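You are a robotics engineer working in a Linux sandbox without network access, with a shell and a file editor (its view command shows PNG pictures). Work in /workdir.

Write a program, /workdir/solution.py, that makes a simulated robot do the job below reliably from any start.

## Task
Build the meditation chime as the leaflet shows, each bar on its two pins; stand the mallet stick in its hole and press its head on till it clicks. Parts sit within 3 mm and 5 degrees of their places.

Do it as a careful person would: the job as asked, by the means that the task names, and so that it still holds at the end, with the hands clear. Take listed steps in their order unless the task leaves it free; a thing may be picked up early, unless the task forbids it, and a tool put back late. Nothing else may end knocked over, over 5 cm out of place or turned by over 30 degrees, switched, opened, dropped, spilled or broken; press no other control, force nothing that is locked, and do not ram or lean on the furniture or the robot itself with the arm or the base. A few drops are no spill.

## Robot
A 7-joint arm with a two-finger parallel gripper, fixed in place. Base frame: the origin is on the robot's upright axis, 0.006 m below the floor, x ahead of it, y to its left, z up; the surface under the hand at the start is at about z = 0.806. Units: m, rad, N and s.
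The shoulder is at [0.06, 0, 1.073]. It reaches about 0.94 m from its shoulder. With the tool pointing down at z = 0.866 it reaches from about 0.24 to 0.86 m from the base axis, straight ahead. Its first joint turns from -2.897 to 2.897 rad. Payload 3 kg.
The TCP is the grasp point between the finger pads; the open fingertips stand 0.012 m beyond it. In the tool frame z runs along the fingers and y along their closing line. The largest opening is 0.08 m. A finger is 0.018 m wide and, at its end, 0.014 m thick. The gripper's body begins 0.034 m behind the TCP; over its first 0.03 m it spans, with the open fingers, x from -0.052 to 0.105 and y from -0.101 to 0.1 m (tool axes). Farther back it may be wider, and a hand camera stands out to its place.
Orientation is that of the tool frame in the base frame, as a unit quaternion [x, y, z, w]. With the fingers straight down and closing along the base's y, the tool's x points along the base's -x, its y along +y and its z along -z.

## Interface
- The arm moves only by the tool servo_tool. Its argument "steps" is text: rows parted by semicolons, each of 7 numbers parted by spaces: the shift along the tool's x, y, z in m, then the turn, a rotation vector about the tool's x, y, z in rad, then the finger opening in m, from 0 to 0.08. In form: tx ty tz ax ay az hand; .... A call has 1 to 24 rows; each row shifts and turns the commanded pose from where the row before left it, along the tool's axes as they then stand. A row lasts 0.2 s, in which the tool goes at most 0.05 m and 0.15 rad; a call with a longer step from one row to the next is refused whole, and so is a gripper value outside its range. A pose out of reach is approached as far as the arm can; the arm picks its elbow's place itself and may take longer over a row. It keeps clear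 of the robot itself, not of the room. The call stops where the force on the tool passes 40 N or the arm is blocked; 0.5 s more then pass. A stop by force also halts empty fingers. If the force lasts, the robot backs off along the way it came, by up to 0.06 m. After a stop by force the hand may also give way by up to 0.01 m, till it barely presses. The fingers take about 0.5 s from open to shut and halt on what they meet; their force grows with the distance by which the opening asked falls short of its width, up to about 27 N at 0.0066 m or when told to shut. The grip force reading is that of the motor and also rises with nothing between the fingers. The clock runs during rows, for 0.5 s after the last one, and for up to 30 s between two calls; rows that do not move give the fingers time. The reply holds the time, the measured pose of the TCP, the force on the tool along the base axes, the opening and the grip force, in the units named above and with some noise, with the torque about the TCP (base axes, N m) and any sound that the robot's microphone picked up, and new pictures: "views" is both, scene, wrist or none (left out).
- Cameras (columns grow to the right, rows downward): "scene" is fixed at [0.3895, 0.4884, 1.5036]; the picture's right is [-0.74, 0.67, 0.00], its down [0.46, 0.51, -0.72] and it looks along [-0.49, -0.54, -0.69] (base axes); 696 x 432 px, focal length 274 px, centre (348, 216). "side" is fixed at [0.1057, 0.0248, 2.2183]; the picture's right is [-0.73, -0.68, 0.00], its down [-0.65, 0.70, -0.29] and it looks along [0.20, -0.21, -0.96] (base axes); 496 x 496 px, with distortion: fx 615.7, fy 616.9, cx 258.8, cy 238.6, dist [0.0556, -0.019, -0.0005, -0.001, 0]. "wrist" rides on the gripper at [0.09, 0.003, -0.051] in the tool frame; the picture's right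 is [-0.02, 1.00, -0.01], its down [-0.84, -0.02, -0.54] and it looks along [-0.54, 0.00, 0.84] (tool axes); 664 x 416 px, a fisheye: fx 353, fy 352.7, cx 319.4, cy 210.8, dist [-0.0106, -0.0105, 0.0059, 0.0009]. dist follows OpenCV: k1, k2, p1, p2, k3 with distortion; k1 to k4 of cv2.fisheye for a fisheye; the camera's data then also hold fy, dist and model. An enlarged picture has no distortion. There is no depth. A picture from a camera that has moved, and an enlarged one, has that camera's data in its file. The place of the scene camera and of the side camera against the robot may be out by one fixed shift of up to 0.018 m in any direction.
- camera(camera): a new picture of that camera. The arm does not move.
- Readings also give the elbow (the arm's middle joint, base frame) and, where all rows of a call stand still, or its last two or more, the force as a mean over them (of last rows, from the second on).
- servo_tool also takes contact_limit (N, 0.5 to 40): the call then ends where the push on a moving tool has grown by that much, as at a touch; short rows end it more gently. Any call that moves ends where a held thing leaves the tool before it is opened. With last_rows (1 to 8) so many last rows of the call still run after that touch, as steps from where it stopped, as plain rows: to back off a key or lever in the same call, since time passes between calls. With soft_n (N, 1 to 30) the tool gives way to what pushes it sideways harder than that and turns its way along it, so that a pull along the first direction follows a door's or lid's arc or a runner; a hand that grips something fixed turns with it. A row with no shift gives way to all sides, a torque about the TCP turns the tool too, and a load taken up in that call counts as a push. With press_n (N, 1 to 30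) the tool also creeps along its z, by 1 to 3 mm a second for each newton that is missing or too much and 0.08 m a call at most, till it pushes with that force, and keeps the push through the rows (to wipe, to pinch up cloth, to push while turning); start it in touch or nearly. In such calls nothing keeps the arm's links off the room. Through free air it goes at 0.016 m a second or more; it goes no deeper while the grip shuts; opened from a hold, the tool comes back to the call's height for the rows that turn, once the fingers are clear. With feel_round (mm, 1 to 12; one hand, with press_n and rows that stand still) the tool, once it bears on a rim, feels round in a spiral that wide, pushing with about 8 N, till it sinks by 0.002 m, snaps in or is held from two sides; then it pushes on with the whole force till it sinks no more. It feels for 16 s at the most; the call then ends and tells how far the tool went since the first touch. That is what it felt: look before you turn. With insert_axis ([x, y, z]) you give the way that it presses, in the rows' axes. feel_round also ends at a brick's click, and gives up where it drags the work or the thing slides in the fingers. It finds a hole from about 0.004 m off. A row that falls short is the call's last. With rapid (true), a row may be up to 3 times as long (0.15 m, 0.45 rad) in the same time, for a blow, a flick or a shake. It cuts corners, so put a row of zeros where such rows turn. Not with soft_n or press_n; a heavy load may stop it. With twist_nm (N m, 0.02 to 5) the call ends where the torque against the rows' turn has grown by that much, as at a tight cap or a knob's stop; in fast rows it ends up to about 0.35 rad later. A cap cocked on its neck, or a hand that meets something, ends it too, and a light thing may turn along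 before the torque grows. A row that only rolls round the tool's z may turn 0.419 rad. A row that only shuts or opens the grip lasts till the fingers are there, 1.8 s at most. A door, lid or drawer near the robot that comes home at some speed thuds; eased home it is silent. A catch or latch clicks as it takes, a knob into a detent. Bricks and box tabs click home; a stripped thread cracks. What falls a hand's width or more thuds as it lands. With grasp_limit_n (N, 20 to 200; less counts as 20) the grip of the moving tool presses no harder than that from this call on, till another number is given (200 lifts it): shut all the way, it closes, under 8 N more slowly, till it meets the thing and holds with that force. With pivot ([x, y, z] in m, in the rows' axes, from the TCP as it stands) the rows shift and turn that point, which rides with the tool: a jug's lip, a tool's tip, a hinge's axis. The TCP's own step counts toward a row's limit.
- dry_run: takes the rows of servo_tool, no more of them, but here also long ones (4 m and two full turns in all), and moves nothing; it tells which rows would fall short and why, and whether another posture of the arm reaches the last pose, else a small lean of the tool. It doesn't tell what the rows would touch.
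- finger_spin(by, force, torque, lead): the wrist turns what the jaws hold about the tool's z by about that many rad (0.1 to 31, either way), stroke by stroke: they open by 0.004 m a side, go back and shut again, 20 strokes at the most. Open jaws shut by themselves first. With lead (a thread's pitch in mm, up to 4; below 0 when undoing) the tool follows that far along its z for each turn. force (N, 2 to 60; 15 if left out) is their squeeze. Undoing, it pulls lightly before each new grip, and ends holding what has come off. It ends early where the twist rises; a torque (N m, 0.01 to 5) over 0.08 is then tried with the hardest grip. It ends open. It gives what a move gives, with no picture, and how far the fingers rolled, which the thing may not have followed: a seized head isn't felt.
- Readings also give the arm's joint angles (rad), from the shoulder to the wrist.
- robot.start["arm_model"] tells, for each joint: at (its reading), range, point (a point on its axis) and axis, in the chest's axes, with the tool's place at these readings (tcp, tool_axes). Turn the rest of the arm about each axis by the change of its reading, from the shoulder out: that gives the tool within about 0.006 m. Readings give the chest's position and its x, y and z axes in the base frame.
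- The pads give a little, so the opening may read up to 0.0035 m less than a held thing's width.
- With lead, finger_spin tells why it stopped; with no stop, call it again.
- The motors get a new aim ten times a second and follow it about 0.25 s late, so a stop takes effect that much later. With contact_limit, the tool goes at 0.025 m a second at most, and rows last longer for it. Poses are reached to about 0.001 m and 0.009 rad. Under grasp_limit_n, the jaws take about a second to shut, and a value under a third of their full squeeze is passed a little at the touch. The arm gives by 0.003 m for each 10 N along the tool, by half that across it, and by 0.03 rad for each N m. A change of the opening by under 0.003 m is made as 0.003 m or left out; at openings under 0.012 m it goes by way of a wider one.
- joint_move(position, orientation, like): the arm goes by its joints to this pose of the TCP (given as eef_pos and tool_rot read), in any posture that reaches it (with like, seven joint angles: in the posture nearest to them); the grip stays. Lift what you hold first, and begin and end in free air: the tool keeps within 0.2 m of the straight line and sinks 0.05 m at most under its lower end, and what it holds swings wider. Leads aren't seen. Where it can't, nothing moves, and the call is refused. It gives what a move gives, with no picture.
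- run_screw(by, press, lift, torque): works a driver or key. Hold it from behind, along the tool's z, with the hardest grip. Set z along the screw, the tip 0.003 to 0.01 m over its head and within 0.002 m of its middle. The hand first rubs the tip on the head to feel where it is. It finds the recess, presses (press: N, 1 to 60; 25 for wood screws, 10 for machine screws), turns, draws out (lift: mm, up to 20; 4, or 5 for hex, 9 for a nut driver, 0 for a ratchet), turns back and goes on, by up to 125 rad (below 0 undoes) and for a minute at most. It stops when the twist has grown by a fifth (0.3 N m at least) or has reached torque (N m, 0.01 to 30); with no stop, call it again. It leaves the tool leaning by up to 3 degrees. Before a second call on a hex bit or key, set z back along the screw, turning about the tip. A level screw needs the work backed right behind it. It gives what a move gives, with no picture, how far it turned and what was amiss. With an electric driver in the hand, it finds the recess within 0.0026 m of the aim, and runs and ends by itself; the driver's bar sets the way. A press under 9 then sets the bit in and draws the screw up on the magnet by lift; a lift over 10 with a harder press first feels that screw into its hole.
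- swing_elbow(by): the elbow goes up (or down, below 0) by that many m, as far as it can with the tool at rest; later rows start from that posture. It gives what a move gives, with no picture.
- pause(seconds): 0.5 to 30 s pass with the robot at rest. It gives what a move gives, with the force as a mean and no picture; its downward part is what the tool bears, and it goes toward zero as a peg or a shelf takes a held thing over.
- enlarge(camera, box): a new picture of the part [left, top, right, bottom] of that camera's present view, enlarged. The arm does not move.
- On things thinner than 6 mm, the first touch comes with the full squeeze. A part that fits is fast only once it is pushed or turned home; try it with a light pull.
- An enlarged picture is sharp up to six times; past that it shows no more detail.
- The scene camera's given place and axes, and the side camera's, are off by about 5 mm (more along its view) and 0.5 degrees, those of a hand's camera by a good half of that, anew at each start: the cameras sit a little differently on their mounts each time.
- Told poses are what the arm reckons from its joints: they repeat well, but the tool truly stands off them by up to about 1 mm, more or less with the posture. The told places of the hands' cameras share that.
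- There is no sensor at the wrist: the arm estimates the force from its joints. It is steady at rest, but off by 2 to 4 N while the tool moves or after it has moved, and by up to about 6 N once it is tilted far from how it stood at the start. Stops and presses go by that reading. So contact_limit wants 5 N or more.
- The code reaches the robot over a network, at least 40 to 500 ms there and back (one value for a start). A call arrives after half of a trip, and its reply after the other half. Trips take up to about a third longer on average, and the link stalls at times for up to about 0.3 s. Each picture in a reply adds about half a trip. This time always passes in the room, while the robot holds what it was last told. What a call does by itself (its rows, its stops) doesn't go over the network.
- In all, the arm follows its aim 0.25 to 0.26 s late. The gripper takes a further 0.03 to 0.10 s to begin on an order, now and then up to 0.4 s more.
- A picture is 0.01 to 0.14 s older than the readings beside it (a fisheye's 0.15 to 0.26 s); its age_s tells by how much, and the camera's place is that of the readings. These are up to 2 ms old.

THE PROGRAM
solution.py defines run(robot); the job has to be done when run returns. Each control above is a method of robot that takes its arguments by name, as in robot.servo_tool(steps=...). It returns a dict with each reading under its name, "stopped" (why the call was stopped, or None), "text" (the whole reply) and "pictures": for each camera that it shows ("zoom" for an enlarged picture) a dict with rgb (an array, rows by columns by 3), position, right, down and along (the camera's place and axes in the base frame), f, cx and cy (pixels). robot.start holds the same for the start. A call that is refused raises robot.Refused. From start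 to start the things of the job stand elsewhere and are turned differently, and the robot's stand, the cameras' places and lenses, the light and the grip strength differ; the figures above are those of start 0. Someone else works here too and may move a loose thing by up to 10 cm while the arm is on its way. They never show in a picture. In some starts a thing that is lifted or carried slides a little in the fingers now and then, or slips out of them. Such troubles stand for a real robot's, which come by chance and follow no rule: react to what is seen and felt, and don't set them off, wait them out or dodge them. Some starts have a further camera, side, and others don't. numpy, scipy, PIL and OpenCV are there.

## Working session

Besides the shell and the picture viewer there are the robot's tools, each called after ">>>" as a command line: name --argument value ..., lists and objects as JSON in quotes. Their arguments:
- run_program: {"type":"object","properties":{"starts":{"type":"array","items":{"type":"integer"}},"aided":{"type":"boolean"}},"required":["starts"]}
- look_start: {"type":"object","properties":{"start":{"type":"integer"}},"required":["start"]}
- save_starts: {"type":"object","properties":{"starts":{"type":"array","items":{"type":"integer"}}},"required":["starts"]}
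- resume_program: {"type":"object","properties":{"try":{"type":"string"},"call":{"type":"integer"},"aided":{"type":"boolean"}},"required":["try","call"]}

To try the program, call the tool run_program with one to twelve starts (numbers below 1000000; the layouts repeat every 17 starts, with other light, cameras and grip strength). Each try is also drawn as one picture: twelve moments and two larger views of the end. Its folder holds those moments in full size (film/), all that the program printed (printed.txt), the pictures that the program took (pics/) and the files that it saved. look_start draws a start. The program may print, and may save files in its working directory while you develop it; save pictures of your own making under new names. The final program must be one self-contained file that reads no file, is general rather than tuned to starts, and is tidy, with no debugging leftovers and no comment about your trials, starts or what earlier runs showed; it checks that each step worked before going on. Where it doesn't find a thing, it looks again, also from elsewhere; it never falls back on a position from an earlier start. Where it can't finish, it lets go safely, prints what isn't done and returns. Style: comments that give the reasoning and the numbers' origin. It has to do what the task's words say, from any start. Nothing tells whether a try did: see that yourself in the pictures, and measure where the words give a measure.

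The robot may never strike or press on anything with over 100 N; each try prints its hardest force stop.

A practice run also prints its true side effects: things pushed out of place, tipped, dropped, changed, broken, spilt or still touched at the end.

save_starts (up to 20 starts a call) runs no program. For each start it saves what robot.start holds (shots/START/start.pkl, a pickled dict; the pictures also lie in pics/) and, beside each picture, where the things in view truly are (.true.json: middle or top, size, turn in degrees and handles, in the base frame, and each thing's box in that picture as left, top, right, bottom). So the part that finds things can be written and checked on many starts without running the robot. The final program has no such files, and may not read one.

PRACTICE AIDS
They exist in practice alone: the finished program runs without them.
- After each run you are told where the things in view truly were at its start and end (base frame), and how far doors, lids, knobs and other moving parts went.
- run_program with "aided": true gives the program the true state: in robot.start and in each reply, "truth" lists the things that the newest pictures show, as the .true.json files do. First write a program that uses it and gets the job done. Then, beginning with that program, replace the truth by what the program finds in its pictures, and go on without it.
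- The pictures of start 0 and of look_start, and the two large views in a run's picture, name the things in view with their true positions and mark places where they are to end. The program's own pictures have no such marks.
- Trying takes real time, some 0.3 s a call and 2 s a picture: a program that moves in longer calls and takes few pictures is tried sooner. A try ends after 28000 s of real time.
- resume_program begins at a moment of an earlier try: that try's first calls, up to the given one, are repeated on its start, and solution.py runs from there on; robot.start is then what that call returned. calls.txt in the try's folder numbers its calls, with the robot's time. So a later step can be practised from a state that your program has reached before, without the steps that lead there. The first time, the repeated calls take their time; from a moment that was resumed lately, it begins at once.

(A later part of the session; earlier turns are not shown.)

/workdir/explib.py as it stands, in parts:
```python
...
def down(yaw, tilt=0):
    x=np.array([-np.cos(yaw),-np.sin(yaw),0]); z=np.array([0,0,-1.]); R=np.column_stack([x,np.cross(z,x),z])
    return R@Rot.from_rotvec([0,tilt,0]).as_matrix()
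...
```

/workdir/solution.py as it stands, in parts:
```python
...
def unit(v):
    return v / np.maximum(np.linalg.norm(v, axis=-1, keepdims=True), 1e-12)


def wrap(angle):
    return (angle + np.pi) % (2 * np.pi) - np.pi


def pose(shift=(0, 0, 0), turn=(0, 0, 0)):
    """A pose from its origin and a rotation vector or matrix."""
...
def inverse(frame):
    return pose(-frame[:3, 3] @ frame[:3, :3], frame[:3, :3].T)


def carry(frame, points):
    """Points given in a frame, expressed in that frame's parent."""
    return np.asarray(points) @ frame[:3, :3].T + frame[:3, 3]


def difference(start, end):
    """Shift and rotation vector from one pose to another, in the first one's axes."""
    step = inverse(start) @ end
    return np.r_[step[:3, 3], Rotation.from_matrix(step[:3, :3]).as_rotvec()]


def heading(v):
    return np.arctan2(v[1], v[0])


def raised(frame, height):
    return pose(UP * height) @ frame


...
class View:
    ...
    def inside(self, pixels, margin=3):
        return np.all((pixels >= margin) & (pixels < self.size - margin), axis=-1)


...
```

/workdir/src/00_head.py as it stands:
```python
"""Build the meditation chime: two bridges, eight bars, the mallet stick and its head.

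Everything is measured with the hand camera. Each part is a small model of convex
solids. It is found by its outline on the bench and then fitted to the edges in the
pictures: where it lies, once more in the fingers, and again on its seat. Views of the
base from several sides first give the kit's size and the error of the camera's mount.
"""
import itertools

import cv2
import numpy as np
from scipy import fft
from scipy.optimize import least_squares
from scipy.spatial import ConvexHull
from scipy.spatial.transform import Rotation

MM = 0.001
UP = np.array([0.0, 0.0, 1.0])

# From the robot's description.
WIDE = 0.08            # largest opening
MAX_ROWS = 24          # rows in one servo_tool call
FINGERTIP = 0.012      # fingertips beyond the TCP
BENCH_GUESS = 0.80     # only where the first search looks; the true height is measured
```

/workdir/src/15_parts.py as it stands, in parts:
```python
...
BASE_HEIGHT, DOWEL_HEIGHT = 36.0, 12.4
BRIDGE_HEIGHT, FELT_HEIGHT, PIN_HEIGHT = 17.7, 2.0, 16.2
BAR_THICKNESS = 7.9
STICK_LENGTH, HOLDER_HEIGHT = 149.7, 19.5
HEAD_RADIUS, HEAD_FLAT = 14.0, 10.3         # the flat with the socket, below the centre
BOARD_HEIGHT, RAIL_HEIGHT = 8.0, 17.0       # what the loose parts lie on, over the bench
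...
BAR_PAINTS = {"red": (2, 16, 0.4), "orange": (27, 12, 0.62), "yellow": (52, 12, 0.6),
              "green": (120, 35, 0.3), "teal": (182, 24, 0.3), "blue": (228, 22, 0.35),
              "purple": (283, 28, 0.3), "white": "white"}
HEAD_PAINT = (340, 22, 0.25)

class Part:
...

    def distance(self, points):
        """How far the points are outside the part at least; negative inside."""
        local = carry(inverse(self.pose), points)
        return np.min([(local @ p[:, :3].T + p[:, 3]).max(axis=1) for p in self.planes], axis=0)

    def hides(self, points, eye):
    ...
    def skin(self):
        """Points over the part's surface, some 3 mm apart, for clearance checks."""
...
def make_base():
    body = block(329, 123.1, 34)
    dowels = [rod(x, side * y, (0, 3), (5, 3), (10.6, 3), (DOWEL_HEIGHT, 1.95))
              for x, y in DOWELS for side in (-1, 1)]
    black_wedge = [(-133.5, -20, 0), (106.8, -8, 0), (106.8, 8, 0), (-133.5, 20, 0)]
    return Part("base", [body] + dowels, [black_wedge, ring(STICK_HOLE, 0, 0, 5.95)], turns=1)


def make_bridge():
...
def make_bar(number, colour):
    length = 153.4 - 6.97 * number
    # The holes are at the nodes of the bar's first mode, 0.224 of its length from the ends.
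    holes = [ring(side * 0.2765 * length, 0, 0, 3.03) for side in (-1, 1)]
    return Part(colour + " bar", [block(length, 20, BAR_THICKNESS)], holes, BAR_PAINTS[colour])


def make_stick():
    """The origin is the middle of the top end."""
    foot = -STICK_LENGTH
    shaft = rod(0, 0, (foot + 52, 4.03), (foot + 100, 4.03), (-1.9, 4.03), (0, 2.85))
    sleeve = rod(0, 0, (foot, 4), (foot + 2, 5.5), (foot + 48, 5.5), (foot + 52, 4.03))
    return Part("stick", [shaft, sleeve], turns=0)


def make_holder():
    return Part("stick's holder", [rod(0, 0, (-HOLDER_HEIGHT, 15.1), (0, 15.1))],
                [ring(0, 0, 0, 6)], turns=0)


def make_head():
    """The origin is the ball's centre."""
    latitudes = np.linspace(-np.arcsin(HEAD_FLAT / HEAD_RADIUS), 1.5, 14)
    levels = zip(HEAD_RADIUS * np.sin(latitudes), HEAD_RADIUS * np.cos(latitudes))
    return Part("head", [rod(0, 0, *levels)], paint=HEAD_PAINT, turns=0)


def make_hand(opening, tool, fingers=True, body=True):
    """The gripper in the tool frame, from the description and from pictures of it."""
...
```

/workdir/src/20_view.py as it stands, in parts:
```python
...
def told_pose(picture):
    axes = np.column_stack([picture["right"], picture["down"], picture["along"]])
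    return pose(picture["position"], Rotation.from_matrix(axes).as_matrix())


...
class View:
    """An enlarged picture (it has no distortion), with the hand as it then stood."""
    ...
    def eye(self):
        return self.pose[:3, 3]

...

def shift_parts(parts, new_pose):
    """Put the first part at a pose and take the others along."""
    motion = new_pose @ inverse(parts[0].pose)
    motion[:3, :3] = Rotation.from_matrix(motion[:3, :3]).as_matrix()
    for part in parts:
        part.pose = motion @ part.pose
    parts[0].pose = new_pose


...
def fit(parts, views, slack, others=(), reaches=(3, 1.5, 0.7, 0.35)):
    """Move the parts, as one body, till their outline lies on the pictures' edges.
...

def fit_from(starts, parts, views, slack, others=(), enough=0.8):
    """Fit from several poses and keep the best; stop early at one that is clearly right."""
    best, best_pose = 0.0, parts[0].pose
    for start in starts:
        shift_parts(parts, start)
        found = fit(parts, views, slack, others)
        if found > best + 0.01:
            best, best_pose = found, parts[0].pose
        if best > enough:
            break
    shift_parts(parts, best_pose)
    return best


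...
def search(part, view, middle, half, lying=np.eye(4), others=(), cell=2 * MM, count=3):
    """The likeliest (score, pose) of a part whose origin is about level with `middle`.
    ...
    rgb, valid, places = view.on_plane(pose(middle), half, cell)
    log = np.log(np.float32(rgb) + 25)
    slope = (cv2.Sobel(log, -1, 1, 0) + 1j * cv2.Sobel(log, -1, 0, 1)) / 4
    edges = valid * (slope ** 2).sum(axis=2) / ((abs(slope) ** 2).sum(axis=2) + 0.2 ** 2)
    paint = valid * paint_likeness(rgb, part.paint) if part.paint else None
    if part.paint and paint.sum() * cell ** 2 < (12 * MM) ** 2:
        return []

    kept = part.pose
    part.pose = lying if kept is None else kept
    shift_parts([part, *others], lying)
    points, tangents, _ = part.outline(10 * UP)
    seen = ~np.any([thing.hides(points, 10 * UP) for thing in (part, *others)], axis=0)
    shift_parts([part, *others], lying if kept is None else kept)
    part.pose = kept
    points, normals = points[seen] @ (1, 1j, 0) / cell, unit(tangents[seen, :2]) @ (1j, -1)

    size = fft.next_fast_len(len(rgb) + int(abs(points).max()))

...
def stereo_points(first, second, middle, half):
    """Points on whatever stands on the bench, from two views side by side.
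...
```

```bash
cd /workdir; cat > src/40_arm.py <<'E'
# ---------------------------------------------------------------------------
# The arm and its camera
# ---------------------------------------------------------------------------

def tool_pose(position, yaw, pitch=0.0):
    """Fingers down, the camera looking toward yaw; a positive pitch steepens its view."""
    return pose(position, (0, 0, yaw)) @ pose(turn=(0, np.pi + pitch, 0))


def backed(tool, distance):
    return tool @ pose((0, 0, -distance))


class Arm:
    """Turns poses in the base frame into the relative rows of servo_tool."""

    def __init__(self, robot):
        self.robot = robot
        self.read(robot.start)
        self.aim = self.tool
        self.opening = WIDE
        model = robot.start["arm_model"]
        self.shoulder, elbow, wrist = np.add(robot.start["chest position"], model["point"])[[1, 3, 5]]
        self.wrist = carry(inverse(self.tool), wrist)
        self.length = np.linalg.norm(elbow - self.shoulder) + np.linalg.norm(wrist - elbow)
        # With the fingers down, the last joint reads the arm's bearing less the tool's yaw.
        # A lean adds to that reading, so 0.25 rad are kept in hand at both ends.
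        self.mid_twist = -np.mean(model["range"][6])
        self.most_twist = np.ptp(model["range"][6]) / 2 - 0.25

    def read(self, reply):
        self.reply = reply
        self.tool = pose(reply["eef_pos"], Rotation.from_quat(reply["tool_rot"]).as_matrix())
        self.gap = reply["finger_gap"]
        self.force = np.array(reply["force"])

    def bearing(self, point):
        return heading(point - self.shoulder)

    def to_polar(self, tool):
        """Radius, bearing, height, yaw from the wrist's mid-range, and lean off straight down."""
        place = tool[:3, 3]
        axis = np.cross(-UP, tool[:3, 2])
        lean = unit(axis) * np.arctan2(np.linalg.norm(axis), -tool[2, 2])
        yaw = heading(pose(turn=-lean)[:3, :3] @ -tool[:3, 0])
        twist = wrap(yaw - self.bearing(place) - self.mid_twist)
        return np.r_[np.linalg.norm((place - self.shoulder)[:2]), self.bearing(place), place[2], twist, lean]

    def from_polar(self, polar):
        radius, bearing, height, twist = polar[:4]
        place = np.r_[self.shoulder[:2] + radius * np.array([np.cos(bearing), np.sin(bearing)]), height]
        return pose(place, polar[4:]) @ tool_pose((0, 0, 0), twist + bearing + self.mid_twist)

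    def spare_reach(self, tool):
        """How far the arm is from straight at a pose; below 0 if it can't take that pose."""
        radius, _, _, twist = self.to_polar(tool)[:4]
        if radius < 0.2 or abs(twist) > self.most_twist:
            return -1.0
        shoulder = carry(inverse(tool), self.shoulder)
        aside = np.linalg.norm(shoulder[:2]) - np.linalg.norm(self.wrist[:2])
        # The stated reach ends 7 mm short of the straight arm; as much again is the margin.
        return self.length - 14 * MM - np.hypot(aside, shoulder[2] - self.wrist[2])

    def drawn_in(self, tool):
        """The pose, brought toward the robot if it is too far out."""
        polar = self.to_polar(tool)
        polar[0] -= np.clip(-1.2 * self.spare_reach(tool), 0, 0.1) * (polar[0] > 0.5)
        return self.from_polar(polar)

    def between(self, start, end, step, turn):
        """Poses on the way round the robot, turning by the side that the last joint allows."""
        first, last = self.to_polar(start), self.to_polar(end)
        change = last - first
        length = np.linalg.norm(change[:3] * (1, max(first[0], last[0]), 1))
        angle = abs(change[1] + change[3]) + np.linalg.norm(change[4:])
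        count = int(max(length / step, angle / turn)) + 1
        return [self.from_polar(polar) for polar in np.linspace(first, last, count + 1)[1:]]

    def rows(self, path):
        steps = [difference(a, b) for a, b in zip([self.aim] + path, path)]
        return ";".join(" ".join(f"{x:.6f}" for x in (*step, self.opening)) for step in steps)

    def move(self, *targets, step=0.045, **options):
        """Go through the poses; False if the arm was stopped or fell short."""
        path = [self.aim]
        for target in targets:
            # A still row lets the arm, which follows 0.25 s late, catch up at each corner.
            path += self.between(path[-1], target, step, 0.14) + [target]
        for first in range(1, len(path), MAX_ROWS):
            chunk = path[first:first + MAX_ROWS]
            self.read(self.robot.servo_tool(steps=self.rows(chunk), **options))
            # Poses are reached to 1 mm and 0.009 rad; three times that is a failure.
            error = difference(chunk[-1], self.tool)
            if self.reply["stopped"] or np.linalg.norm(error[:3]) > 3 * MM or np.linalg.norm(error[3:]) > 0.027:
                note("move failed", self.reply["stopped"], error * 1000)  #dev
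                self.aim = self.tool
                return False
            self.aim = chunk[-1]
        return True

    def settle(self, target):
        """Reach a nearby pose to about half of the motors' step of 1 mm and 0.009 rad.

        The aim keeps the correction, so a straight move from it stays on the line.
        """
        self.move(target, step=0.01)
        for _ in range(4):
            shift = target[:3, 3] - self.tool[:3, 3]
            turn = self.tool[:3, :3] @ difference(self.tool, target)[3:]
            shift, turn = shift * (abs(shift) > 0.55 * MM), turn * (abs(turn) > 0.0052)
            if not shift.any() and not turn.any():
                break
            self.move(pose(self.aim[:3, 3] + 0.8 * shift, 0.8 * turn) @ pose(turn=self.aim[:3, :3]))
        note("settled", _, difference(target, self.tool) * 1000)  #dev

    def shift(self, by, **options):
        return self.move(pose(by) @ self.aim, **options)

    def grip(self, opening):
        self.opening = float(np.clip(opening, 0, WIDE))
        self.read(self.robot.servo_tool(steps=self.rows([self.aim] * 3)))

    def raise_elbow(self):
        """The elbow creeps sideways over many moves; upright it stays away from the room."""
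        bearing = self.bearing(self.tool[:3, 3])
        if abs((self.reply["elbow"] - self.shoulder) @ (-np.sin(bearing), np.cos(bearing), 0)) > 0.1:
            self.read(self.robot.swing_elbow(by=0.3))
            self.aim = self.tool


class Camera:
    """The hand camera."""

    def __init__(self, arm):
        self.arm = arm
        self.lens = arm.robot.start["pictures"]["wrist"]
        self.size = np.array(np.shape(self.lens["rgb"])[1::-1])
        self.mount = inverse(arm.tool) @ told_pose(self.lens)
        self.mount_error = np.eye(4)

    def enlarge(self, box):
        reply = self.arm.robot.enlarge(camera="wrist", box=[int(edge) for edge in box])
        return View(reply["pictures"]["zoom"], self.mount_error, make_hand(self.arm.gap, self.arm.tool))

    def wide_view(self):
        return self.enlarge((0, 0, *self.size))

    def view(self, point=None, share=1.0):
        """A square round a point, or round the middle; its side is a share of the picture's height."""
        side, middle = int(self.size[1] * share), self.size / 2
        if point is not None:
            ray = unit(carry(inverse(self.arm.tool @ self.mount), point))
            middle = unit(ray[:2]) * np.arccos(ray[2]) * self.lens["f"] + (self.lens["cx"], self.lens["cy"])
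        corner = np.int32(np.clip(middle - side / 2, 0, self.size - side))
        return self.enlarge((*corner, *(corner + side)))

    def stance(self, point, height, yaw, pitch):
        """The tool pose from which the camera, that high above a point, looks at it."""
        tool = tool_pose((0, 0, 0), yaw, pitch)
        camera = tool @ self.mount
        return pose(point - carry(camera, (0, 0, -height / camera[2, 2]))) @ tool


E
cat > src/50_bench.py <<'E'
# ---------------------------------------------------------------------------
# What lies where, and how the hand gets about without touching it
# ---------------------------------------------------------------------------

class Setback(Exception):
    """A step didn't work out."""


# How far a pose may be off before a fit: three shifts in mm, three turns in mrad.
ANYWHERE = (20, 20, 20, 100, 100, 100)
ON_THE_LEVEL = (5, 5, 1, 2, 2, 30)

# A right fit has 0.8 to 1 of its outline on edges, less in shade; a wrong one about 0.4.
SEEN = 0.6


class Bench:
    def __init__(self, robot):
        self.arm = Arm(robot)
        self.camera = Camera(self.arm)
        self.base, self.holder = make_base(), make_holder()
        self.bridges = [make_bridge(), make_bridge()]
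        self.bars = [make_bar(number, colour) for number, colour in enumerate(BAR_PAINTS)]
        self.stick, self.head = make_stick(), make_head()
        self.parts = [self.base, *self.bridges, *self.bars, self.stick, self.head, self.holder]
        self.built = [self.base]
        self.held, self.in_hand = None, None    # the part in the fingers, and its pose there
        self.mm = MM                            # one model millimetre at this kit's size
        self.level = BENCH_GUESS
        self.clutter = np.zeros((0, 3))         # points on tall things that aren't parts

    def others(self, *parts):
        return [part for part in self.parts if part.pose is not None and part not in parts]

    # -- getting about --

    def obstacles(self, *without):
        return np.vstack([self.clutter] + [part.skin() for part in self.others(*without)])

    def room(self, tools, points):
        """The least distance of the hand and its load from the points, over some tool poses."""
        hand = make_hand(WIDE, np.eye(4))
        movers = [(hand, hand.pose)] + [(self.held, self.in_hand)] * (self.held is not None)
        return min(part.distance(points, tool @ offset).min(initial=1) for tool in tools for part, offset in movers)

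    def move(self, *targets, **options):
        """Move the arm and keep track of its load; False if it was stopped."""
        arrived = self.arm.move(*targets, **options)
        self.track_load()
        return arrived

    def track_load(self):
        if self.held:
            self.held.pose = self.arm.tool @ self.in_hand
            # The thinnest part is 8 mm thick, and the opening reads 3.5 mm short at most.
            if self.arm.gap < 3.5 * MM:
                lost, self.held = self.held, None
                raise Setback(f"the {lost.name} slipped out of the fingers")

    def travel(self, target):
        """Go up, across and down, no higher than it takes to clear everything by 15 mm."""
        self.arm.raise_elbow()
        ends, points = (self.arm.aim, target), self.obstacles(self.held)
        for height in max(end[2, 3] for end in ends) + np.arange(0, 0.25, 0.025):
            way = [self.arm.drawn_in(raised(end, height - end[2, 3])) for end in ends]
            if self.room(self.arm.between(*way, 0.02, 0.15), points) > 15 * MM:
                break
        note("travel at", (height - self.level) * 1000)  #dev
        if not self.move(*way, target):
            raise Setback("the arm was stopped on its way")

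    def stand_over(self, point, height, turn=0.0, pitch=0.25):
        """Aim the camera at a point, as nearly from the given side and slant as there is room."""
        points = self.obstacles(self.held)
        for yaw, slant in itertools.product((turn, turn / 2, 0), (0, 0.15, 0.3, 0.45, 0.6)):
            tool = self.camera.stance(point, height, self.arm.bearing(point) + yaw, pitch - slant)
            if self.arm.spare_reach(tool) > 0.02 and self.room([tool], points) > 20 * MM:
                self.travel(tool)
                return True
        return False

    def three_views(self):
        """Views from here, from 5 cm aside and from 5 cm farther in or out."""
        polar = self.arm.to_polar(self.arm.aim)
        views = [self.camera.view()]
        for change in ((0, 0.05 / polar[0]), (np.copysign(0.05, 0.3 - polar[0]), 0)):
            place = self.arm.from_polar(polar + np.pad(change, (0, 5)))[:3, 3]
            self.move(pose(place, self.arm.aim[:3, :3]))
            views.append(self.camera.view())
        return views

    # -- the base, the kit's size and the camera's mount --

    def resize(self, factor):
        self.mm *= factor
        for part in self.parts:
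            part.resize(self.mm / MM)

    def sight_base(self, view, middle, half):
        """Find the base in one view. A kit of another size looks nearer or farther there."""
        starts = [pose((found[:3, 3] - view.eye) * farther) @ found
                  for _, found in search(self.base, view, middle, half, cell=4 * MM)
                  for farther in (0, -0.04, 0.04, -0.08)]
        self.base.pose = starts[0]
        return fit_from(starts, [self.base], [view], (20, 20, 30, 15, 15, 60), reaches=(8, 4, 2, 1, 0.4))

    def find_base(self):
        """Look round from the start's height, which is clear of everything on the bench."""
        height = max(self.arm.tool[2, 3], self.level + 0.33)
        for bearing in (0.2, -0.5, 0.9, -1.2, 1.6, -1.9):
            self.travel(self.arm.from_polar(np.r_[0.38, bearing, height, -self.arm.mid_twist, 0, 0, 0]))
            middle = np.r_[self.arm.tool[:2, 3], self.level + BASE_HEIGHT * self.mm]
            for _, found in search(self.base, self.camera.wide_view(), middle, 0.55, cell=4 * MM, count=1):
                if self.stand_over(found[:3, 3], 0.36):
                    view = self.camera.view()
                    seen = self.sight_base(view, found[:3, 3], 0.3)
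                    note("base", _, seen)  #dev
                    if seen > 0.7:
                        return view
                    self.base.pose = None
        raise Setback("the base wasn't found")

    def calibrate(self):
        """Find the base's pose, its size and the mount error that agree with views from all sides."""
        sightings = [(self.find_base(), self.base.pose)]
        self.agree(sightings)
        for turn, pitch, height in ((-1.6, -0.1, 0.24), (-0.5, 0.55, 0.3), (0.3, -0.15, 0.23),
                                    (1.5, 0.45, 0.3), (3.0, 0.0, 0.25)):
            known = self.base.pose
            if self.stand_over(known[:3, 3], height, turn, pitch):
                view = self.camera.view()
                seen = self.sight_base(view, known[:3, 3], 0.26)
                note("calibration view", seen)  #dev
                if seen > 0.7:
                    sightings.append((view, self.base.pose))
            self.base.pose = known
            self.agree(sightings)
        if len(sightings) < 3:
            raise Setback("the base couldn't be measured")

    def agree(self, sightings):
        start = pose(self.base.place, (0, 0, heading(self.base.pose[:3, 0])))
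        corners = self.base.solids[0][:4] * 0.8

        def misfit(x):
            base, size, mount_error = start @ pose(x[:3], (0, 0, x[3])), 1 + x[4], pose(x[5:8], x[8:])
            # The mount is good to 3 mm and 5 mrad, the guessed height to 10 mm, a view to 0.3 mm.
            errors = [x[5:8] / (3 * MM), x[8:] / 0.005,
                      [(base[2, 3] - BASE_HEIGHT * self.mm * size - BENCH_GUESS) / (10 * MM)]]
            for view, seen_at in sightings:
                seen = carry(inverse(view.pose) @ seen_at, corners)
                reckoned = carry(inverse(view.told @ mount_error) @ base, corners * size)
                errors.append(np.cross(unit(seen), reckoned).ravel() / (0.3 * MM * size))
            return np.concatenate(errors)

        x = least_squares(misfit, np.zeros(11), x_scale=MM, loss="soft_l1", f_scale=2).x
        self.base.pose = start @ pose(x[:3], (0, 0, x[3]))
        self.camera.mount_error = pose(x[5:8], x[8:])
        self.resize(1 + x[4])
        # A sighting of the resized base lies as much farther along its line of sight.
        sightings[:] = [(view, pose((at[:3, 3] - view.eye) * x[4]) @ at) for view, at in sightings]
        self.level = self.base.place[2] - BASE_HEIGHT * self.mm
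        note("agree", len(sightings), "size", self.mm * 1e6, "level", self.level * 1000, "mount", x[5:] * 1000, "base", self.base.place * 1000)  #dev

    # -- the loose parts --

    def stations(self):
        """Places to look at: the parts are laid out up to 0.45 m beside the base and 0.3 m behind it."""
        behind = np.sign((self.base.place - self.arm.shoulder) @ self.base.pose[:3, 1])
        return [carry(self.base.pose, (x, y * behind, -BASE_HEIGHT * self.mm))
                for x, y in ((0.33, 0.0), (0.2, 0.17), (-0.05, 0.19), (-0.3, 0.2), (-0.33, -0.02))]

    def survey(self):
        self.calibrate()
        looks = [(station, self.three_views()) for station in self.stations() if self.stand_over(station, 0.36)]
        for part in (*self.bars, *self.bridges, self.stick, self.head):
            self.spot(part, looks, self.as_laid_out(part))
        self.map_clutter(looks)

    def map_clutter(self, looks):
        clouds = [self.clutter]
        for station, (first, *partners) in looks:
            one, other = (stereo_points(first, partner, station, 0.32) for partner in partners)
            # Wood grain makes false points along one baseline, but not the same along both.
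            if len(one) and len(other):
                clouds.append(one[cKDTree(other).query(one)[0] < 4 * MM])
        cloud = np.unique((np.vstack(clouds) / (4 * MM)).round(), axis=0) * 4 * MM
        # The hand's body passes over anything lower than the fingers are long.
        cloud = cloud[cloud[:, 2] > self.level + 30 * MM]
        for part in self.others():
            cloud = cloud[part.distance(cloud) > 20 * MM]
        # A surface has some 25 points within 12 mm of each; stray points have few.
        self.clutter = cloud[cKDTree(cloud).query(cloud, 12)[0][:, -1] < 12 * MM] if len(cloud) else cloud

    def as_laid_out(self, part):
        """The height of a part's origin over the bench, and its attitude, in the unpacked kit."""
        if part in self.bars:
            heights = [RAIL_HEIGHT + BAR_THICKNESS]
        elif part in self.bridges:
            heights = [BOARD_HEIGHT + BRIDGE_HEIGHT]
        elif part is self.stick:
            heights = [BOARD_HEIGHT + HOLDER_HEIGHT]
        else:
            heights = [BOARD_HEIGHT / 2 + HEAD_FLAT]
        return [(height * self.mm, np.eye(4)) for height in heights]

    def spot(self, part, looks, rests):
        """Set the part's pose to its best match in the looks; False if none is good enough."""
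        group, kept = [part], (part.pose, self.holder.pose)
        if part is self.stick:
            # Upright, the stick shows no outline from above, so its holder is searched for.
            group = [self.holder, part]
            self.holder.pose, part.pose = np.eye(4), pose(UP * (STICK_LENGTH - HOLDER_HEIGHT) * self.mm)
        others = self.others(*group)
        matches = [(score, found, views) for station, views in looks for height, lying in rests
                   for score, found in search(group[0], views[0], np.r_[station[:2], self.level + height], 0.28,
                                              lying, count=3 if part.turns else 12)]
        matches = [match for match in matches if all(
            other.distance(match[1][None, :3, 3])[0] > 4 * MM for other in others)]
        best = (1.15, None)
        for score, found, views in sorted(matches, key=lambda match: -match[0])[:4 if part.turns else 16]:
            place_parts(group, found)
            seen = fit(group, views, (10, 10, 8, 20, 20, 100), others)
            note("   ", part.name, score, seen, carry(inverse(self.base.pose), group[0].place) * 1000)  #dev
            if seen > SEEN and score + seen > best[0]:
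                best = score + seen, group[0].pose
        if best[1] is None:
            part.pose, self.holder.pose = kept
            return False
        place_parts(group, best[1])
        note("spotted", part.name, best[0], truth_error(part))  #dev
        return True


E
python3 - <<'E'
import re
p='/workdir/src/20_view.py'; s=open(p).read()
s=s.replace('''def shift_parts(parts, new_pose):
    """Put the first part at a pose and take the others along."""
    motion = new_pose @ inverse(parts[0].pose)
    motion[:3, :3] = Rotation.from_matrix(motion[:3, :3]).as_matrix()
    for part in parts:
        part.pose = motion @ part.pose
    parts[0].pose = new_pose
''','''def place_parts(parts, new_pose):
    """Put the first part at a pose and take the others along."""
    for part in parts[1:]:
        offset = difference(parts[0].pose, part.pose)
        part.pose = new_pose @ pose(offset[:3], offset[3:])
    parts[0].pose = new_pose
''').replace('shift_parts','place_parts')
s=s.replace('''def fit_from(starts, parts, views, slack, others=(), enough=0.8):''','''def fit_from(starts, parts, views, slack, others=(), **options):''')
s=s.replace("found = fit(parts, views, slack, others)","found = fit(parts, views, slack, others, **options)").replace("if best > enough:","if best > 0.85:")
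s=s.replace('''    kept = part.pose
    part.pose = lying if kept is None else kept
    place_parts([part, *others], lying)''','''    kept = part.pose
    place_parts([part, *others], lying)''').replace('''    place_parts([part, *others], lying if kept is None else kept)
    part.pose = kept
''','''    place_parts([part, *others], kept)
''')
open(p,'w').write(s)
p='/workdir/src/15_parts.py'; s=open(p).read()
s=s.replace('''    def distance(self, points):
        """How far the points are outside the part at least; negative inside."""
        local = carry(inverse(self.pose), points)
        return np.min([(local @ p[:, :3].T + p[:, 3]).max(axis=1) for p in self.planes], axis=0)
''','''    def distance(self, points, at=None):
        """How far the points are outside the part at least, here or at another pose; negative inside."""
        local = carry(inverse(self.pose if at is None else at), points)
        result = np.maximum(local - self.corners.max(axis=0), self.corners.min(axis=0) - local).max(axis=1)
        near = result < 25 * MM
        result[near] = np.min([(local[near] @ p[:, :3].T + p[:, 3]).max(axis=1) for p in self.planes], axis=0)
        return result
''').replace("HEAD_PAINT = (340, 22, 0.25)","HEAD_PAINT = (345, 26, 0.25)")
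open(p,'w').write(s)
p='/workdir/src/00_head.py'; s=open(p).read()
s=s.replace("import ConvexHull","import ConvexHull, cKDTree"); open(p,'w').write(s)
E
cat > dev/hook.py <<'E'

# ---- dev hook ----
import pickle, time, traceback, os
_LOG=[]; _CALLS=[]; _TRUTH={}; _STATE={'n':0,'pic':0,'t':0}
def _fmt(x):
    if isinstance(x,(float,np.floating)): return f'{x:.2f}'
    if isinstance(x,np.ndarray): return '['+' '.join(f'{v:.1f}' for v in x.ravel())+']'
    return str(x)
def note(*a):
    _LOG.append(f"c{_STATE['n']} p{_STATE['pic']} t{_STATE['t']:.0f} "+' '.join(_fmt(x) for x in a))
def truth_error(part):
    T=_STATE.get('truth_all')
    if not T: return ''
    key={'bridge':'pin bridge','stick':'mallet stick','head':'mallet head','base':'chime base'}.get(part.name,'chime bar')
    c=carry(part.pose,(part.corners.min(0)+part.corners.max(0))/2)
    L=[c-t['centre'] for t in T if t['name']==key and 'centre' in t]
    return 'truth err '+_fmt(min(L,key=np.linalg.norm)*1000) if L else ''
class _Spy:
    def __init__(s,robot): s.r=robot; s.start=robot.start; s.Refused=robot.Refused; _STATE['truth_all']=list(robot.start.get('truth',[]))
    def __getattr__(s,name):
        def call(**kw):
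            try: r=getattr(s.r,name)(**kw)
            except s.Refused as e:
                note('REFUSED',name,e); _CALLS.append((name,kw,str(e))); raise
            _STATE['n']+=1; _STATE['t']=r.get('time',_STATE['t'])
            if r.get('pictures'): _STATE['pic']+=1
            if r.get('truth'): _STATE['truth_all']=(list(r['truth'])+_STATE['truth_all'])[:400]
            q=dict(r); q['pictures']={k:{a:b for a,b in v.items() if a!='rgb'} for k,v in (r.get('pictures') or {}).items()}
            _CALLS.append((name,kw,q))
            extra={k:v for k,v in r.items() if k not in ('stopped','text','time','eef_pos','tool_rot','force','moment','finger_gap','finger_force','joint angles','elbow','chest position','chest axes','pictures','truth','taken') and 'mean' not in k}
            if extra or r.get('stopped') or name not in('servo_tool','enlarge'): note('  >',name,r.get('stopped'),extra,r.get('force'),r.get('finger_gap'))
            return r
        return call
_run=run
def run(robot):
    t0=time.process_time()
    try: _run(_Spy(robot))
    except Exception:
        note(traceback.format_exc()); print(traceback.format_exc()[-600:])
    note('cpu',time.process_time()-t0)
    if not os.environ.get('REPLAY'):
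        open('log.txt','w').write('\n'.join(_LOG)+'\n')
        st=dict(robot.start); st['pictures']={k:v for k,v in st['pictures'].items() if k=='wrist'}
        pickle.dump((st,_CALLS),open('calls.pkl','wb'))
E
cat > build.sh <<'E'
#!/bin/bash
cd /workdir
if [ "$1" = final ]; then cat src/[0-9]*.py | grep -v '#dev$' > solution.py
else cat src/[0-9]*.py dev/hook.py > solution.py; fi
python3 -m py_compile solution.py && wc -l solution.py
E
chmod +x build.sh
cat > src/90_run.py <<'E'
def run(robot):
    b=Bench(robot); b.survey()
    import pickle; pickle.dump((b.clutter,b.level,b.mm,[p.pose for p in b.parts]),open('world.pkl','wb'))
E
./build.sh
```

```text
949 solution.py
```

>>> run_program --starts '[0,6,13,21]' --aided true

```text
start 0: the program ran to its end; ended at 90 s after 49 calls; force stops 0; side effects: none; picture: runs/007_start0/film.png
truly, at the start (base frame, m): chime base middle [0.324, -0.213, 0.829], turned -134.0 degrees; pin bridge middle [0.457, -0.353, 0.829], turned 43.0 degrees; pin bridge middle [0.477, -0.394, 0.829], turned 46.0 degrees; chime bar middle [0.121, -0.442, 0.828], turned 53.0 degrees; chime bar middle [0.618, 0.123, 0.828], turned -133.0 degrees; chime bar middle [0.562, 0.009, 0.828], turned 41.0 degrees; chime bar middle [0.186, -0.41, 0.828], turned 75.0 degrees; chime bar middle [0.039, -0.541, 0.828], turned -141.0 degrees; chime bar middle [0.097, -0.491, 0.828], turned -136.0 degrees; chime bar middle [0.588, 0.029, 0.828], turned -141.0 degrees; chime bar middle [0.513, -0.062, 0.828], turned 54.0 degrees; mallet stick middle [0.355, -0.484, 0.885], turned -35.0 degrees; mallet head middle [0.636, -0.144, 0.817], turned -89.0 degrees; bar board middle [0.111, -0.473, 0.815], turned -130.0 degrees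; add key middle [0.247, -0.614, 0.864], slid to -0.0 (shut 0.0, open 0.002); start key middle [0.221, -0.645, 0.864], slid to -0.0 (shut 0.0, open 0.002)
truly, at the end (base frame, m): chime base middle [0.324, -0.213, 0.829], turned -134.0 degrees; pin bridge middle [0.457, -0.353, 0.829], turned 43.0 degrees; pin bridge middle [0.477, -0.394, 0.829], turned 46.0 degrees; chime bar middle [0.121, -0.442, 0.828], turned 53.0 degrees; chime bar middle [0.618, 0.123, 0.828], turned -133.0 degrees; chime bar middle [0.562, 0.009, 0.828], turned 41.0 degrees; chime bar middle [0.186, -0.41, 0.828], turned 75.0 degrees; chime bar middle [0.039, -0.541, 0.828], turned -141.0 degrees; chime bar middle [0.097, -0.491, 0.828], turned -136.0 degrees; chime bar middle [0.588, 0.029, 0.828], turned -141.0 degrees; chime bar middle [0.513, -0.062, 0.828], turned 54.0 degrees; mallet stick middle [0.355, -0.484, 0.885], turned -35.0 degrees; mallet head middle [0.636, -0.144, 0.817], turned -89.0 degrees; bar board middle [0.572, 0.019, 0.815], turned -120.0 degrees; yoga block middle [0.825, -0.029, 0.881], turned -38.0 degrees
truly, parts that move: add key slides from 0 (shut) to 2 (open) mm: -0 at the start, -0 to -0 on the way, -0 at the end; start key slides from 0 (shut) to 2 (open) mm: -0 at the start, -0 to -0 on the way, -0 at the end; middle bench drawer slides from 0 (shut) to 360 (open) mm: 0 at the start, 0 to 0 on the way, 0 at the end

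start 6: the program ran to its end; ended at 68 s after 46 calls; force stops 0; side effects: none; picture: runs/007_start6/film.png
truly, at the start (base frame, m): chime base middle [0.417, 0.451, 0.828], turned -54.0 degrees; pin bridge middle [0.544, 0.6, 0.828], turned 120.0 degrees; pin bridge middle [0.585, 0.627, 0.828], turned -55.0 degrees; chime bar middle [0.16, 0.661, 0.825], turned 120.0 degrees; chime bar middle [0.073, 0.753, 0.825], turned -44.0 degrees; chime bar middle [0.635, 0.25, 0.825], turned -19.0 degrees; chime bar middle [0.728, 0.167, 0.825], turned 145.0 degrees; chime bar middle [0.142, 0.69, 0.825], turned 119.0 degrees; chime bar middle [0.687, 0.199, 0.825], turned -54.0 degrees; chime bar middle [0.22, 0.605, 0.825], turned -40.0 degrees; chime bar middle [0.58, 0.275, 0.825], turned 139.0 degrees; mallet stick middle [0.661, 0.497, 0.885], turned -124.0 degrees; mallet head middle [0.425, 0.611, 0.816], turned 128.0 degrees; bar board middle [0.157, 0.683, 0.813], turned -42.0 degrees
truly, at the end (base frame, m): chime base middle [0.417, 0.451, 0.828], turned -54.0 degrees; pin bridge middle [0.544, 0.6, 0.828], turned 120.0 degrees; pin bridge middle [0.585, 0.627, 0.828], turned -55.0 degrees; chime bar middle [0.16, 0.661, 0.825], turned 120.0 degrees; chime bar middle [0.073, 0.753, 0.825], turned -44.0 degrees; chime bar middle [0.635, 0.25, 0.825], turned -19.0 degrees; chime bar middle [0.728, 0.167, 0.825], turned 145.0 degrees; chime bar middle [0.142, 0.69, 0.825], turned 119.0 degrees; chime bar middle [0.687, 0.199, 0.825], turned -54.0 degrees; chime bar middle [0.22, 0.605, 0.825], turned -40.0 degrees; chime bar middle [0.58, 0.275, 0.825], turned 139.0 degrees; mallet stick middle [0.661, 0.497, 0.885], turned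 -124.0 degrees; mallet head middle [0.425, 0.611, 0.816], turned 128.0 degrees; bar board middle [0.157, 0.683, 0.813], turned -42.0 degrees; yoga block middle [0.278, 0.955, 0.842], turned 40.0 degrees
truly, parts that move: middle bench drawer slides from 0 (shut) to 360 (open) mm: 53.5 at the start, 53.5 to 53.5 on the way, 53.5 at the end; add key slides from 0 (shut) to 2 (open) mm: -0 at the start, -0 to -0 on the way, -0 at the end; start key slides from 0 (shut) to 2 (open) mm: -0 at the start, -0 to -0 on the way, -0 at the end

start 13: the program ran to its end; ended at 77 s after 45 calls; force stops 0; side effects: none; picture: runs/007_start13/film.png
truly, at the start (base frame, m): chime base middle [0.534, 0.178, 0.824], turned -79.0 degrees; pin bridge middle [0.706, 0.246, 0.825], turned 88.0 degrees; pin bridge middle [0.762, 0.231, 0.825], turned 95.0 degrees; chime bar middle [0.475, 0.592, 0.82], turned -103.0 degrees; chime bar middle [0.568, -0.229, 0.82], turned 107.0 degrees; chime bar middle [0.538, -0.171, 0.82], turned 88.0 degrees; chime bar middle [0.534, -0.133, 0.82], turned 88.0 degrees; chime bar middle [0.491, 0.477, 0.82], turned -78.0 degrees; chime bar middle [0.511, 0.404, 0.82], turned 82.0 degrees; chime bar middle [0.508, 0.533, 0.82], turned -83.0 degrees; chime bar middle [0.527, -0.053, 0.82], turned -80.0 degrees; mallet stick middle [0.756, 0.064, 0.887], turned -75.0 degrees; mallet head middle [0.681, 0.435, 0.82], turned -100.0 degrees; bar board middle [0.495, 0.512, 0.807], turned -83.0 degrees
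truly, at the end (base frame, m): chime base middle [0.534, 0.178, 0.824], turned -79.0 degrees; pin bridge middle [0.706, 0.246, 0.825], turned 88.0 degrees; pin bridge middle [0.762, 0.231, 0.825], turned 95.0 degrees; chime bar middle [0.475, 0.592, 0.82], turned -103.0 degrees; chime bar middle [0.568, -0.229, 0.82], turned 107.0 degrees; chime bar middle [0.538, -0.171, 0.82], turned 88.0 degrees; chime bar middle [0.534, -0.133, 0.82], turned 88.0 degrees; chime bar middle [0.491, 0.477, 0.82], turned -78.0 degrees; chime bar middle [0.511, 0.404, 0.82], turned 82.0 degrees; chime bar middle [0.508, 0.533, 0.82], turned -83.0 degrees; chime bar middle [0.527, -0.053, 0.82], turned -80.0 degrees; mallet stick middle [0.756, 0.064, 0.887], turned -75.0 degrees; mallet head middle [0.681, 0.435, 0.82], turned -100.0 degrees; bar board middle [0.495, 0.512, 0.807], turned -83.0 degrees
truly, parts that move: middle bench drawer slides from 0 (shut) to 360 (open) mm: 0 at the start, 0 to 0 on the way, 0 at the end; add key slides from 0 (shut) to 2 (open) mm: -0 at the start, -0 to -0 on the way, -0 at the end; start key slides from 0 (shut) to 2 (open) mm: -0 at the start, -0 to -0 on the way, -0 at the end; mat spray trigger turns from 0 (shut) to 20 (open) degrees: -0 at the start, -0 to -0 on the way, -0 at the end

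start 21: the program ran to its end; ended at 87 s after 48 calls; force stops 0; side effects: none; picture: runs/007_start21/film.png
truly, at the start (base frame, m): chime base middle [0.421, -0.02, 0.821], turned -92.0 degrees; pin bridge middle [0.593, -0.008, 0.821], turned 87.0 degrees; pin bridge middle [0.644, -0.004, 0.821], turned -100.0 degrees; chime bar middle [0.474, 0.407, 0.817], turned 71.0 degrees; chime bar middle [0.375, -0.311, 0.817], turned 101.0 degrees; chime bar middle [0.453, 0.297, 0.817], turned -94.0 degrees; chime bar middle [0.436, 0.216, 0.817], turned -83.0 degrees; chime bar middle [0.376, -0.232, 0.817], turned -104.0 degrees; chime bar middle [0.445, 0.337, 0.817], turned 84.0 degrees; chime bar middle [0.374, -0.409, 0.817], turned 102.0 degrees; chime bar middle [0.371, -0.358, 0.817], turned 90.0 degrees; mallet stick middle [0.611, -0.193, 0.88], turned 29.0 degrees; mallet head middle [0.638, 0.271, 0.808], turned 164.0 degrees; bar board middle [0.451, 0.311, 0.804], turned -99.0 degrees
truly, at the end (base frame, m): chime base middle [0.421, -0.02, 0.821], turned -92.0 degrees; pin bridge middle [0.593, -0.008, 0.821], turned 87.0 degrees; pin bridge middle [0.644, -0.004, 0.821], turned -100.0 degrees; chime bar middle [0.474, 0.407, 0.817], turned 71.0 degrees; chime bar middle [0.375, -0.311, 0.817], turned 101.0 degrees; chime bar middle [0.453, 0.297, 0.817], turned -94.0 degrees; chime bar middle [0.436, 0.216, 0.817], turned -83.0 degrees; chime bar middle [0.376, -0.232, 0.817], turned -104.0 degrees; chime bar middle [0.445, 0.337, 0.817], turned 84.0 degrees; chime bar middle [0.374, -0.409, 0.817], turned 102.0 degrees; chime bar middle [0.371, -0.358, 0.817], turned 90.0 degrees; mallet stick middle [0.611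, -0.193, 0.88], turned 29.0 degrees; mallet head middle [0.638, 0.271, 0.808], turned 164.0 degrees; bar board middle [0.451, 0.311, 0.804], turned -99.0 degrees
truly, parts that move: middle bench drawer slides from 0 (shut) to 360 (open) mm: 0 at the start, 0 to 0 on the way, 0 at the end; add key slides from 0 (shut) to 2 (open) mm: -0 at the start, -0 to -0 on the way, -0 at the end; start key slides from 0 (shut) to 2 (open) mm: -0 at the start, -0 to -0 on the way, -0 at the end; mat spray trigger turns from 0 (shut) to 20 (open) degrees: -0 at the start, -0 to -0 on the way, -0 at the end
```

```bash
cd /workdir; cut -c1-150 runs/007_start0/log.txt | grep -v "    .* bar" | head -90;  for s in 6 13 21; do echo == $s; grep -E "spotted|failed|agree [56]|cpu|calibration" runs/007_start$s/log.txt | cut -d' ' -f4- | tr '\n' ';' | sed 's/spotted //g; s/truth err //g; s/calibration view//g'; echo; done
```

```text
c0 p0 t0 travel at 339.90
c1 p0 t5   > servo_tool None {"joints allow a turn about the tool's z of": [3.142, -4.712]} [2.0, -0.1, -0.7] 0.08
c2 p1 t5   > enlarge None {'0.44 times; it has an f, cx and cy of its own': ''} None None
c3 p1 t8   > swing_elbow None {'out of reach, approached as far as the arm can': 'row 1'} [1.1, -0.2, 0.4] 0.08
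c3 p1 t8 travel at 339.40
c4 p1 t12   > servo_tool None {"joints allow a turn about the tool's z of": [3.316, -4.887]} [1.3, -0.8, -0.3] 0.08
c5 p2 t12   > enlarge None {'1.16 times; it has an f, cx and cy of its own': ''} None None
c5 p2 t12 base 0.42 0.99
c5 p2 t12 agree 1 size 985.90 level 800.00 mount [0.0 0.0 0.0 -5.0 -1.4 -0.5] base [326.9 -217.1 835.5]
c5 p2 t12 travel at 324.20
c6 p2 t18   > servo_tool None {"joints allow a turn about the tool's z of": [1.92, -0.175]} [2.0, -0.5, 0.5] 0.08
c7 p3 t18   > enlarge None {'1.16 times; it has an f, cx and cy of its own': ''} None None
c7 p3 t18 calibration view 0.99
c7 p3 t18 agree 2 size 961.32 level 809.09 mount [1.3 -1.9 0.5 -6.6 0.2 1.6] base [324.8 -212.8 843.7]
c8 p3 t20   > swing_elbow None {'out of reach, approached as far as the arm can': 'row 1'} [2.0, -0.5, 0.5] 0.08
c8 p3 t20 travel at 244.32
c9 p3 t23   > servo_tool None {"joints allow a turn about the tool's z of": [1.745, -3.84]} [1.0, -0.6, 0.8] 0.08
c10 p4 t23   > enlarge None {'1.16 times; it has an f, cx and cy of its own': ''} None None
c10 p4 t23 calibration view 0.92
c10 p4 t23 agree 3 size 964.74 level 806.50 mount [0.1 -2.7 1.3 -5.0 0.6 0.3] base [323.7 -213.3 841.2]
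c10 p4 t23 travel at 246.90
c11 p4 t28   > servo_tool None {"joints allow a turn about the tool's z of": [3.316, -2.618]} [2.2, 0.6, 0.1] 0.08
c12 p5 t28   > enlarge None {'1.16 times; it has an f, cx and cy of its own': ''} None None
c12 p5 t28 calibration view 0.99
c12 p5 t28 agree 4 size 962.77 level 806.22 mount [-0.2 -2.2 2.4 -3.7 -0.1 -2.4] base [323.3 -213.7 840.9]
c13 p5 t30   > swing_elbow None {'out of reach, approached as far as the arm can': 'row 1'} [2.0, 0.4, 0.1] 0.08
c13 p5 t30 travel at 249.71
c14 p5 t34   > servo_tool None {"joints allow a turn about the tool's z of": [4.189, -2.443]} [1.8, -1.8, -2.7] 0.08
c15 p6 t34   > enlarge None {'1.16 times; it has an f, cx and cy of its own': ''} None None
c15 p6 t34 calibration view 0.90
c15 p6 t34 agree 5 size 962.05 level 806.31 mount [-0.1 -2.1 2.6 -3.6 -0.3 -2.5] base [323.3 -213.8 840.9]
c16 p6 t37   > swing_elbow None {'out of reach, approached as far as the arm can': 'row 1'} [1.5, -2.3, -2.4] 0.08
c16 p6 t37 travel at 249.89
c17 p6 t42   > servo_tool None {"joints allow a turn about the tool's z of": [5.934, -1.396]} [1.4, -1.3, 0.5] 0.08
c18 p7 t42   > enlarge None {'1.16 times; it has an f, cx and cy of its own': ''} None None
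c18 p7 t42 calibration view 0.95
c18 p7 t42 agree 6 size 961.65 level 806.26 mount [-0.2 -2.2 2.9 -4.0 -0.2 -2.3] base [323.3 -213.8 840.9]
c18 p7 t42 travel at 288.20
c19 p7 t49   > servo_tool None {"joints allow a turn about the tool's z of": [3.142, -3.665]} [0.4, 0.2, 0.3] 0.08
c20 p7 t52   > servo_tool None {"joints allow a turn about the tool's z of": [2.094, -3.84]} [1.9, -0.4, 1.5] 0.08
c21 p8 t52   > enlarge None {'1.16 times; it has an f, cx and cy of its own': ''} None None
c22 p8 t54   > servo_tool None {"joints allow a turn about the tool's z of": [1.92, -4.712]} [0.5, -1.0, 1.1] 0.08
c23 p9 t54   > enlarge None {'1.16 times; it has an f, cx and cy of its own': ''} None None
c24 p9 t56   > servo_tool None {"joints allow a turn about the tool's z of": [2.094, -4.712]} [1.1, -0.1, 1.8] 0.08
c25 p10 t56   > enlarge None {'1.16 times; it has an f, cx and cy of its own': ''} None None
c25 p10 t56 travel at 288.20
c26 p10 t60   > servo_tool None {"joints allow a turn about the tool's z of": [1.92, -3.491]} [1.2, -1.0, 0.5] 0.08
c27 p11 t60   > enlarge None {'1.16 times; it has an f, cx and cy of its own': ''} None None
c28 p11 t62   > servo_tool None {"joints allow a turn about the tool's z of": [1.92, -3.665]} [-0.1, 0.1, 0.1] 0.08
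c29 p12 t62   > enlarge None {'1.16 times; it has an f, cx and cy of its own': ''} None None
c30 p12 t64   > servo_tool None {"joints allow a turn about the tool's z of": [2.094, -3.665]} [0.0, -2.0, 1.1] 0.08
c31 p13 t64   > enlarge None {'1.16 times; it has an f, cx and cy of its own': ''} None None
c31 p13 t64 travel at 288.20
c32 p13 t68   > servo_tool None {"joints allow a turn about the tool's z of": [2.094, -3.491]} [1.6, -2.5, 1.2] 0.08
c33 p14 t68   > enlarge None {'1.16 times; it has an f, cx and cy of its own': ''} None None
c34 p14 t70   > servo_tool None {"joints allow a turn about the tool's z of": [1.92, -3.665]} [0.2, -0.5, 0.4] 0.08
c35 p15 t70   > enlarge None {'1.16 times; it has an f, cx and cy of its own': ''} None None
c36 p15 t72   > servo_tool None {"joints allow a turn about the tool's z of": [2.094, -3.665]} [2.1, -1.2, -1.8] 0.08
c37 p16 t72   > enlarge None {'1.16 times; it has an f, cx and cy of its own': ''} None None
c37 p16 t72 travel at 288.20
c38 p16 t76   > servo_tool None {"joints allow a turn about the tool's z of": [2.094, -4.189]} [1.3, -0.4, -1.1] 0.08
c39 p17 t76   > enlarge None {'1.16 times; it has an f, cx and cy of its own': ''} None None
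c40 p17 t78   > servo_tool None {"joints allow a turn about the tool's z of": [1.92, -4.363]} [0.0, -0.5, -1.0] 0.08
c41 p18 t78   > enlarge None {'1.16 times; it has an f, cx and cy of its own': ''} None None
c42 p18 t81   > servo_tool None {"joints allow a turn about the tool's z of": [1.92, -3.665]} [1.5, 0.2, -0.6] 0.08
c43 p19 t81   > enlarge None {'1.16 times; it has an f, cx and cy of its own': ''} None None
c43 p19 t81 travel at 288.20
c44 p19 t84   > servo_tool None {"joints allow a turn about the tool's z of": [3.142, -3.491]} [0.1, -1.9, 0.1] 0.08
c45 p20 t84   > enlarge None {'1.16 times; it has an f, cx and cy of its own': ''} None None
c46 p20 t87   > servo_tool None {"joints allow a turn about the tool's z of": [2.967, -3.665]} [2.8, -1.1, -0.8] 0.08
c47 p21 t87   > enlarge None {'1.16 times; it has an f, cx and cy of its own': ''} None None
c48 p21 t89   > servo_tool None {"joints allow a turn about the tool's z of": [3.142, -3.665]} [2.0, -1.4, -0.6] 0.08
c49 p22 t89   > enlarge None {'1.16 times; it has an f, cx and cy of its own': ''} None None
c49 p22 t89 spotted red bar 1.81 truth err [-0.9 0.4 0.3]
c49 p22 t89 spotted orange bar 1.79 truth err [1.0 -1.2 -1.1]
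c49 p22 t89 spotted yellow bar 1.81 truth err [-0.7 -0.8 1.0]
c49 p22 t89 spotted green bar 1.77 truth err [-1.3 -0.5 -0.6]
c49 p22 t89 spotted teal bar 1.80 truth err [-1.5 0.3 0.8]
c49 p22 t89 spotted blue bar 1.81 truth err [-1.2 -0.3 -0.4]
c49 p22 t89 spotted purple bar 1.78 truth err [1.7 -0.9 -2.4]
c49 p22 t89 spotted white bar 1.85 truth err [-1.0 -0.6 1.7]
c49 p22 t89     bridge 0.56 0.96 [8.1 193.2 -10.4]
c49 p22 t89     bridge 0.54 0.97 [23.9 235.1 -10.2]
c49 p22 t89     bridge 0.50 0.98 [23.4 235.7 -10.7]
c49 p22 t89     bridge 0.50 0.98 [7.6 193.7 -11.1]
c49 p22 t89 spotted bridge 1.53 truth err [-0.6 -1.1 0.8]
c49 p22 t89     bridge 0.54 0.97 [23.9 235.1 -10.2]
c49 p22 t89     bridge 0.50 0.98 [23.4 235.7 -10.7]
c49 p22 t89     bridge 0.46 0.81 [56.7 235.2 -10.4]
c49 p22 t89     bridge 0.18 0.12 [-228.6 -132.3 -16.4]
== 6
 0.98; 0.97; 0.98; 0.97;agree 5 size 979.28 level 805.07 mount [0.9 -2.3 -3.2 1.9 1.7 -2.4] base [417.4 451.5 840.3]; 0.98;agree 6 size 979.17 level 804.91 mount [0.9 -2.1 -3.0 2.5 1.6 -3.1] base [417.5 451.4 840.2];move failed None [1.8 2.4 -0.0 5.8 -5.5 -3.6];red bar 1.80 [0.1 0.5 0.3];orange bar 1.82 [-1.7 1.5 -0.4];yellow bar 1.85 [0.6 -0.6 0.8];green bar 1.79 [1.6 -0.7 0.7];teal bar 1.82 [-1.0 1.1 -1.2];blue bar 1.82 [1.1 1.1 0.1];purple bar 1.83 [-0.0 0.2 2.1];white bar 1.86 [-0.2 0.3 0.9];bridge 1.53 [0.4 1.7 0.1];bridge 1.50 [0.3 1.2 0.0];stick 1.60 [-0.3 0.2 1.9];head 1.82 [1.8 1.2 0.1];cpu 23.38;
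== 13
 0.94; 0.97; 0.98; 0.96;agree 5 size 1073.64 level 798.05 mount [-3.1 0.0 0.3 -3.2 0.1 -5.1] base [533.0 177.3 836.7]; 0.98;agree 6 size 1073.91 level 798.08 mount [-3.2 0.0 0.2 -3.3 0.3 -4.3] base [533.0 177.4 836.7];red bar 1.79 [-0.7 1.0 -2.3];orange bar 1.76 [0.0 -0.6 -1.3];yellow bar 1.79 [-0.5 -1.0 -1.5];green bar 1.79 [0.7 -1.4 -1.4];teal bar 1.84 [-0.4 -0.4 -2.0];blue bar 1.81 [-0.2 1.1 -0.8];purple bar 1.74 [0.5 2.3 -3.4];white bar 1.81 [-1.1 -0.4 -0.8];bridge 1.62 [0.5 0.4 -1.5];bridge 1.54 [0.0 -0.1 -1.5];stick 1.53 [-7.9 -21.4 0.3];head 1.90 [-0.3 0.9 -1.1];cpu 24.22;
== 21
 0.98; 0.95; 0.99; 0.98;agree 5 size 1026.39 level 795.74 mount [1.6 -6.1 4.4 4.1 -2.8 -0.8] base [420.4 -19.9 832.7]; 0.96;agree 6 size 1025.79 level 795.75 mount [1.6 -6.2 4.6 3.9 -3.0 -1.0] base [420.4 -20.0 832.7];red bar 1.81 [-0.0 -0.9 0.6];orange bar 1.84 [-1.1 0.2 0.5];yellow bar 1.78 [-1.4 -0.9 1.2];green bar 1.82 [-0.9 0.9 -1.5];teal bar 1.84 [-1.5 0.8 0.9];blue bar 1.81 [0.1 -0.2 -0.5];purple bar 1.80 [-0.7 0.2 0.3];white bar 1.85 [-0.8 1.1 1.6];bridge 1.61 [-0.7 0.3 -0.8];bridge 1.59 [-0.3 -0.7 -0.7];stick 1.64 [-1.4 0.5 2.2];head 1.70 [-0.7 -0.6 0.0];cpu 24.49;
```

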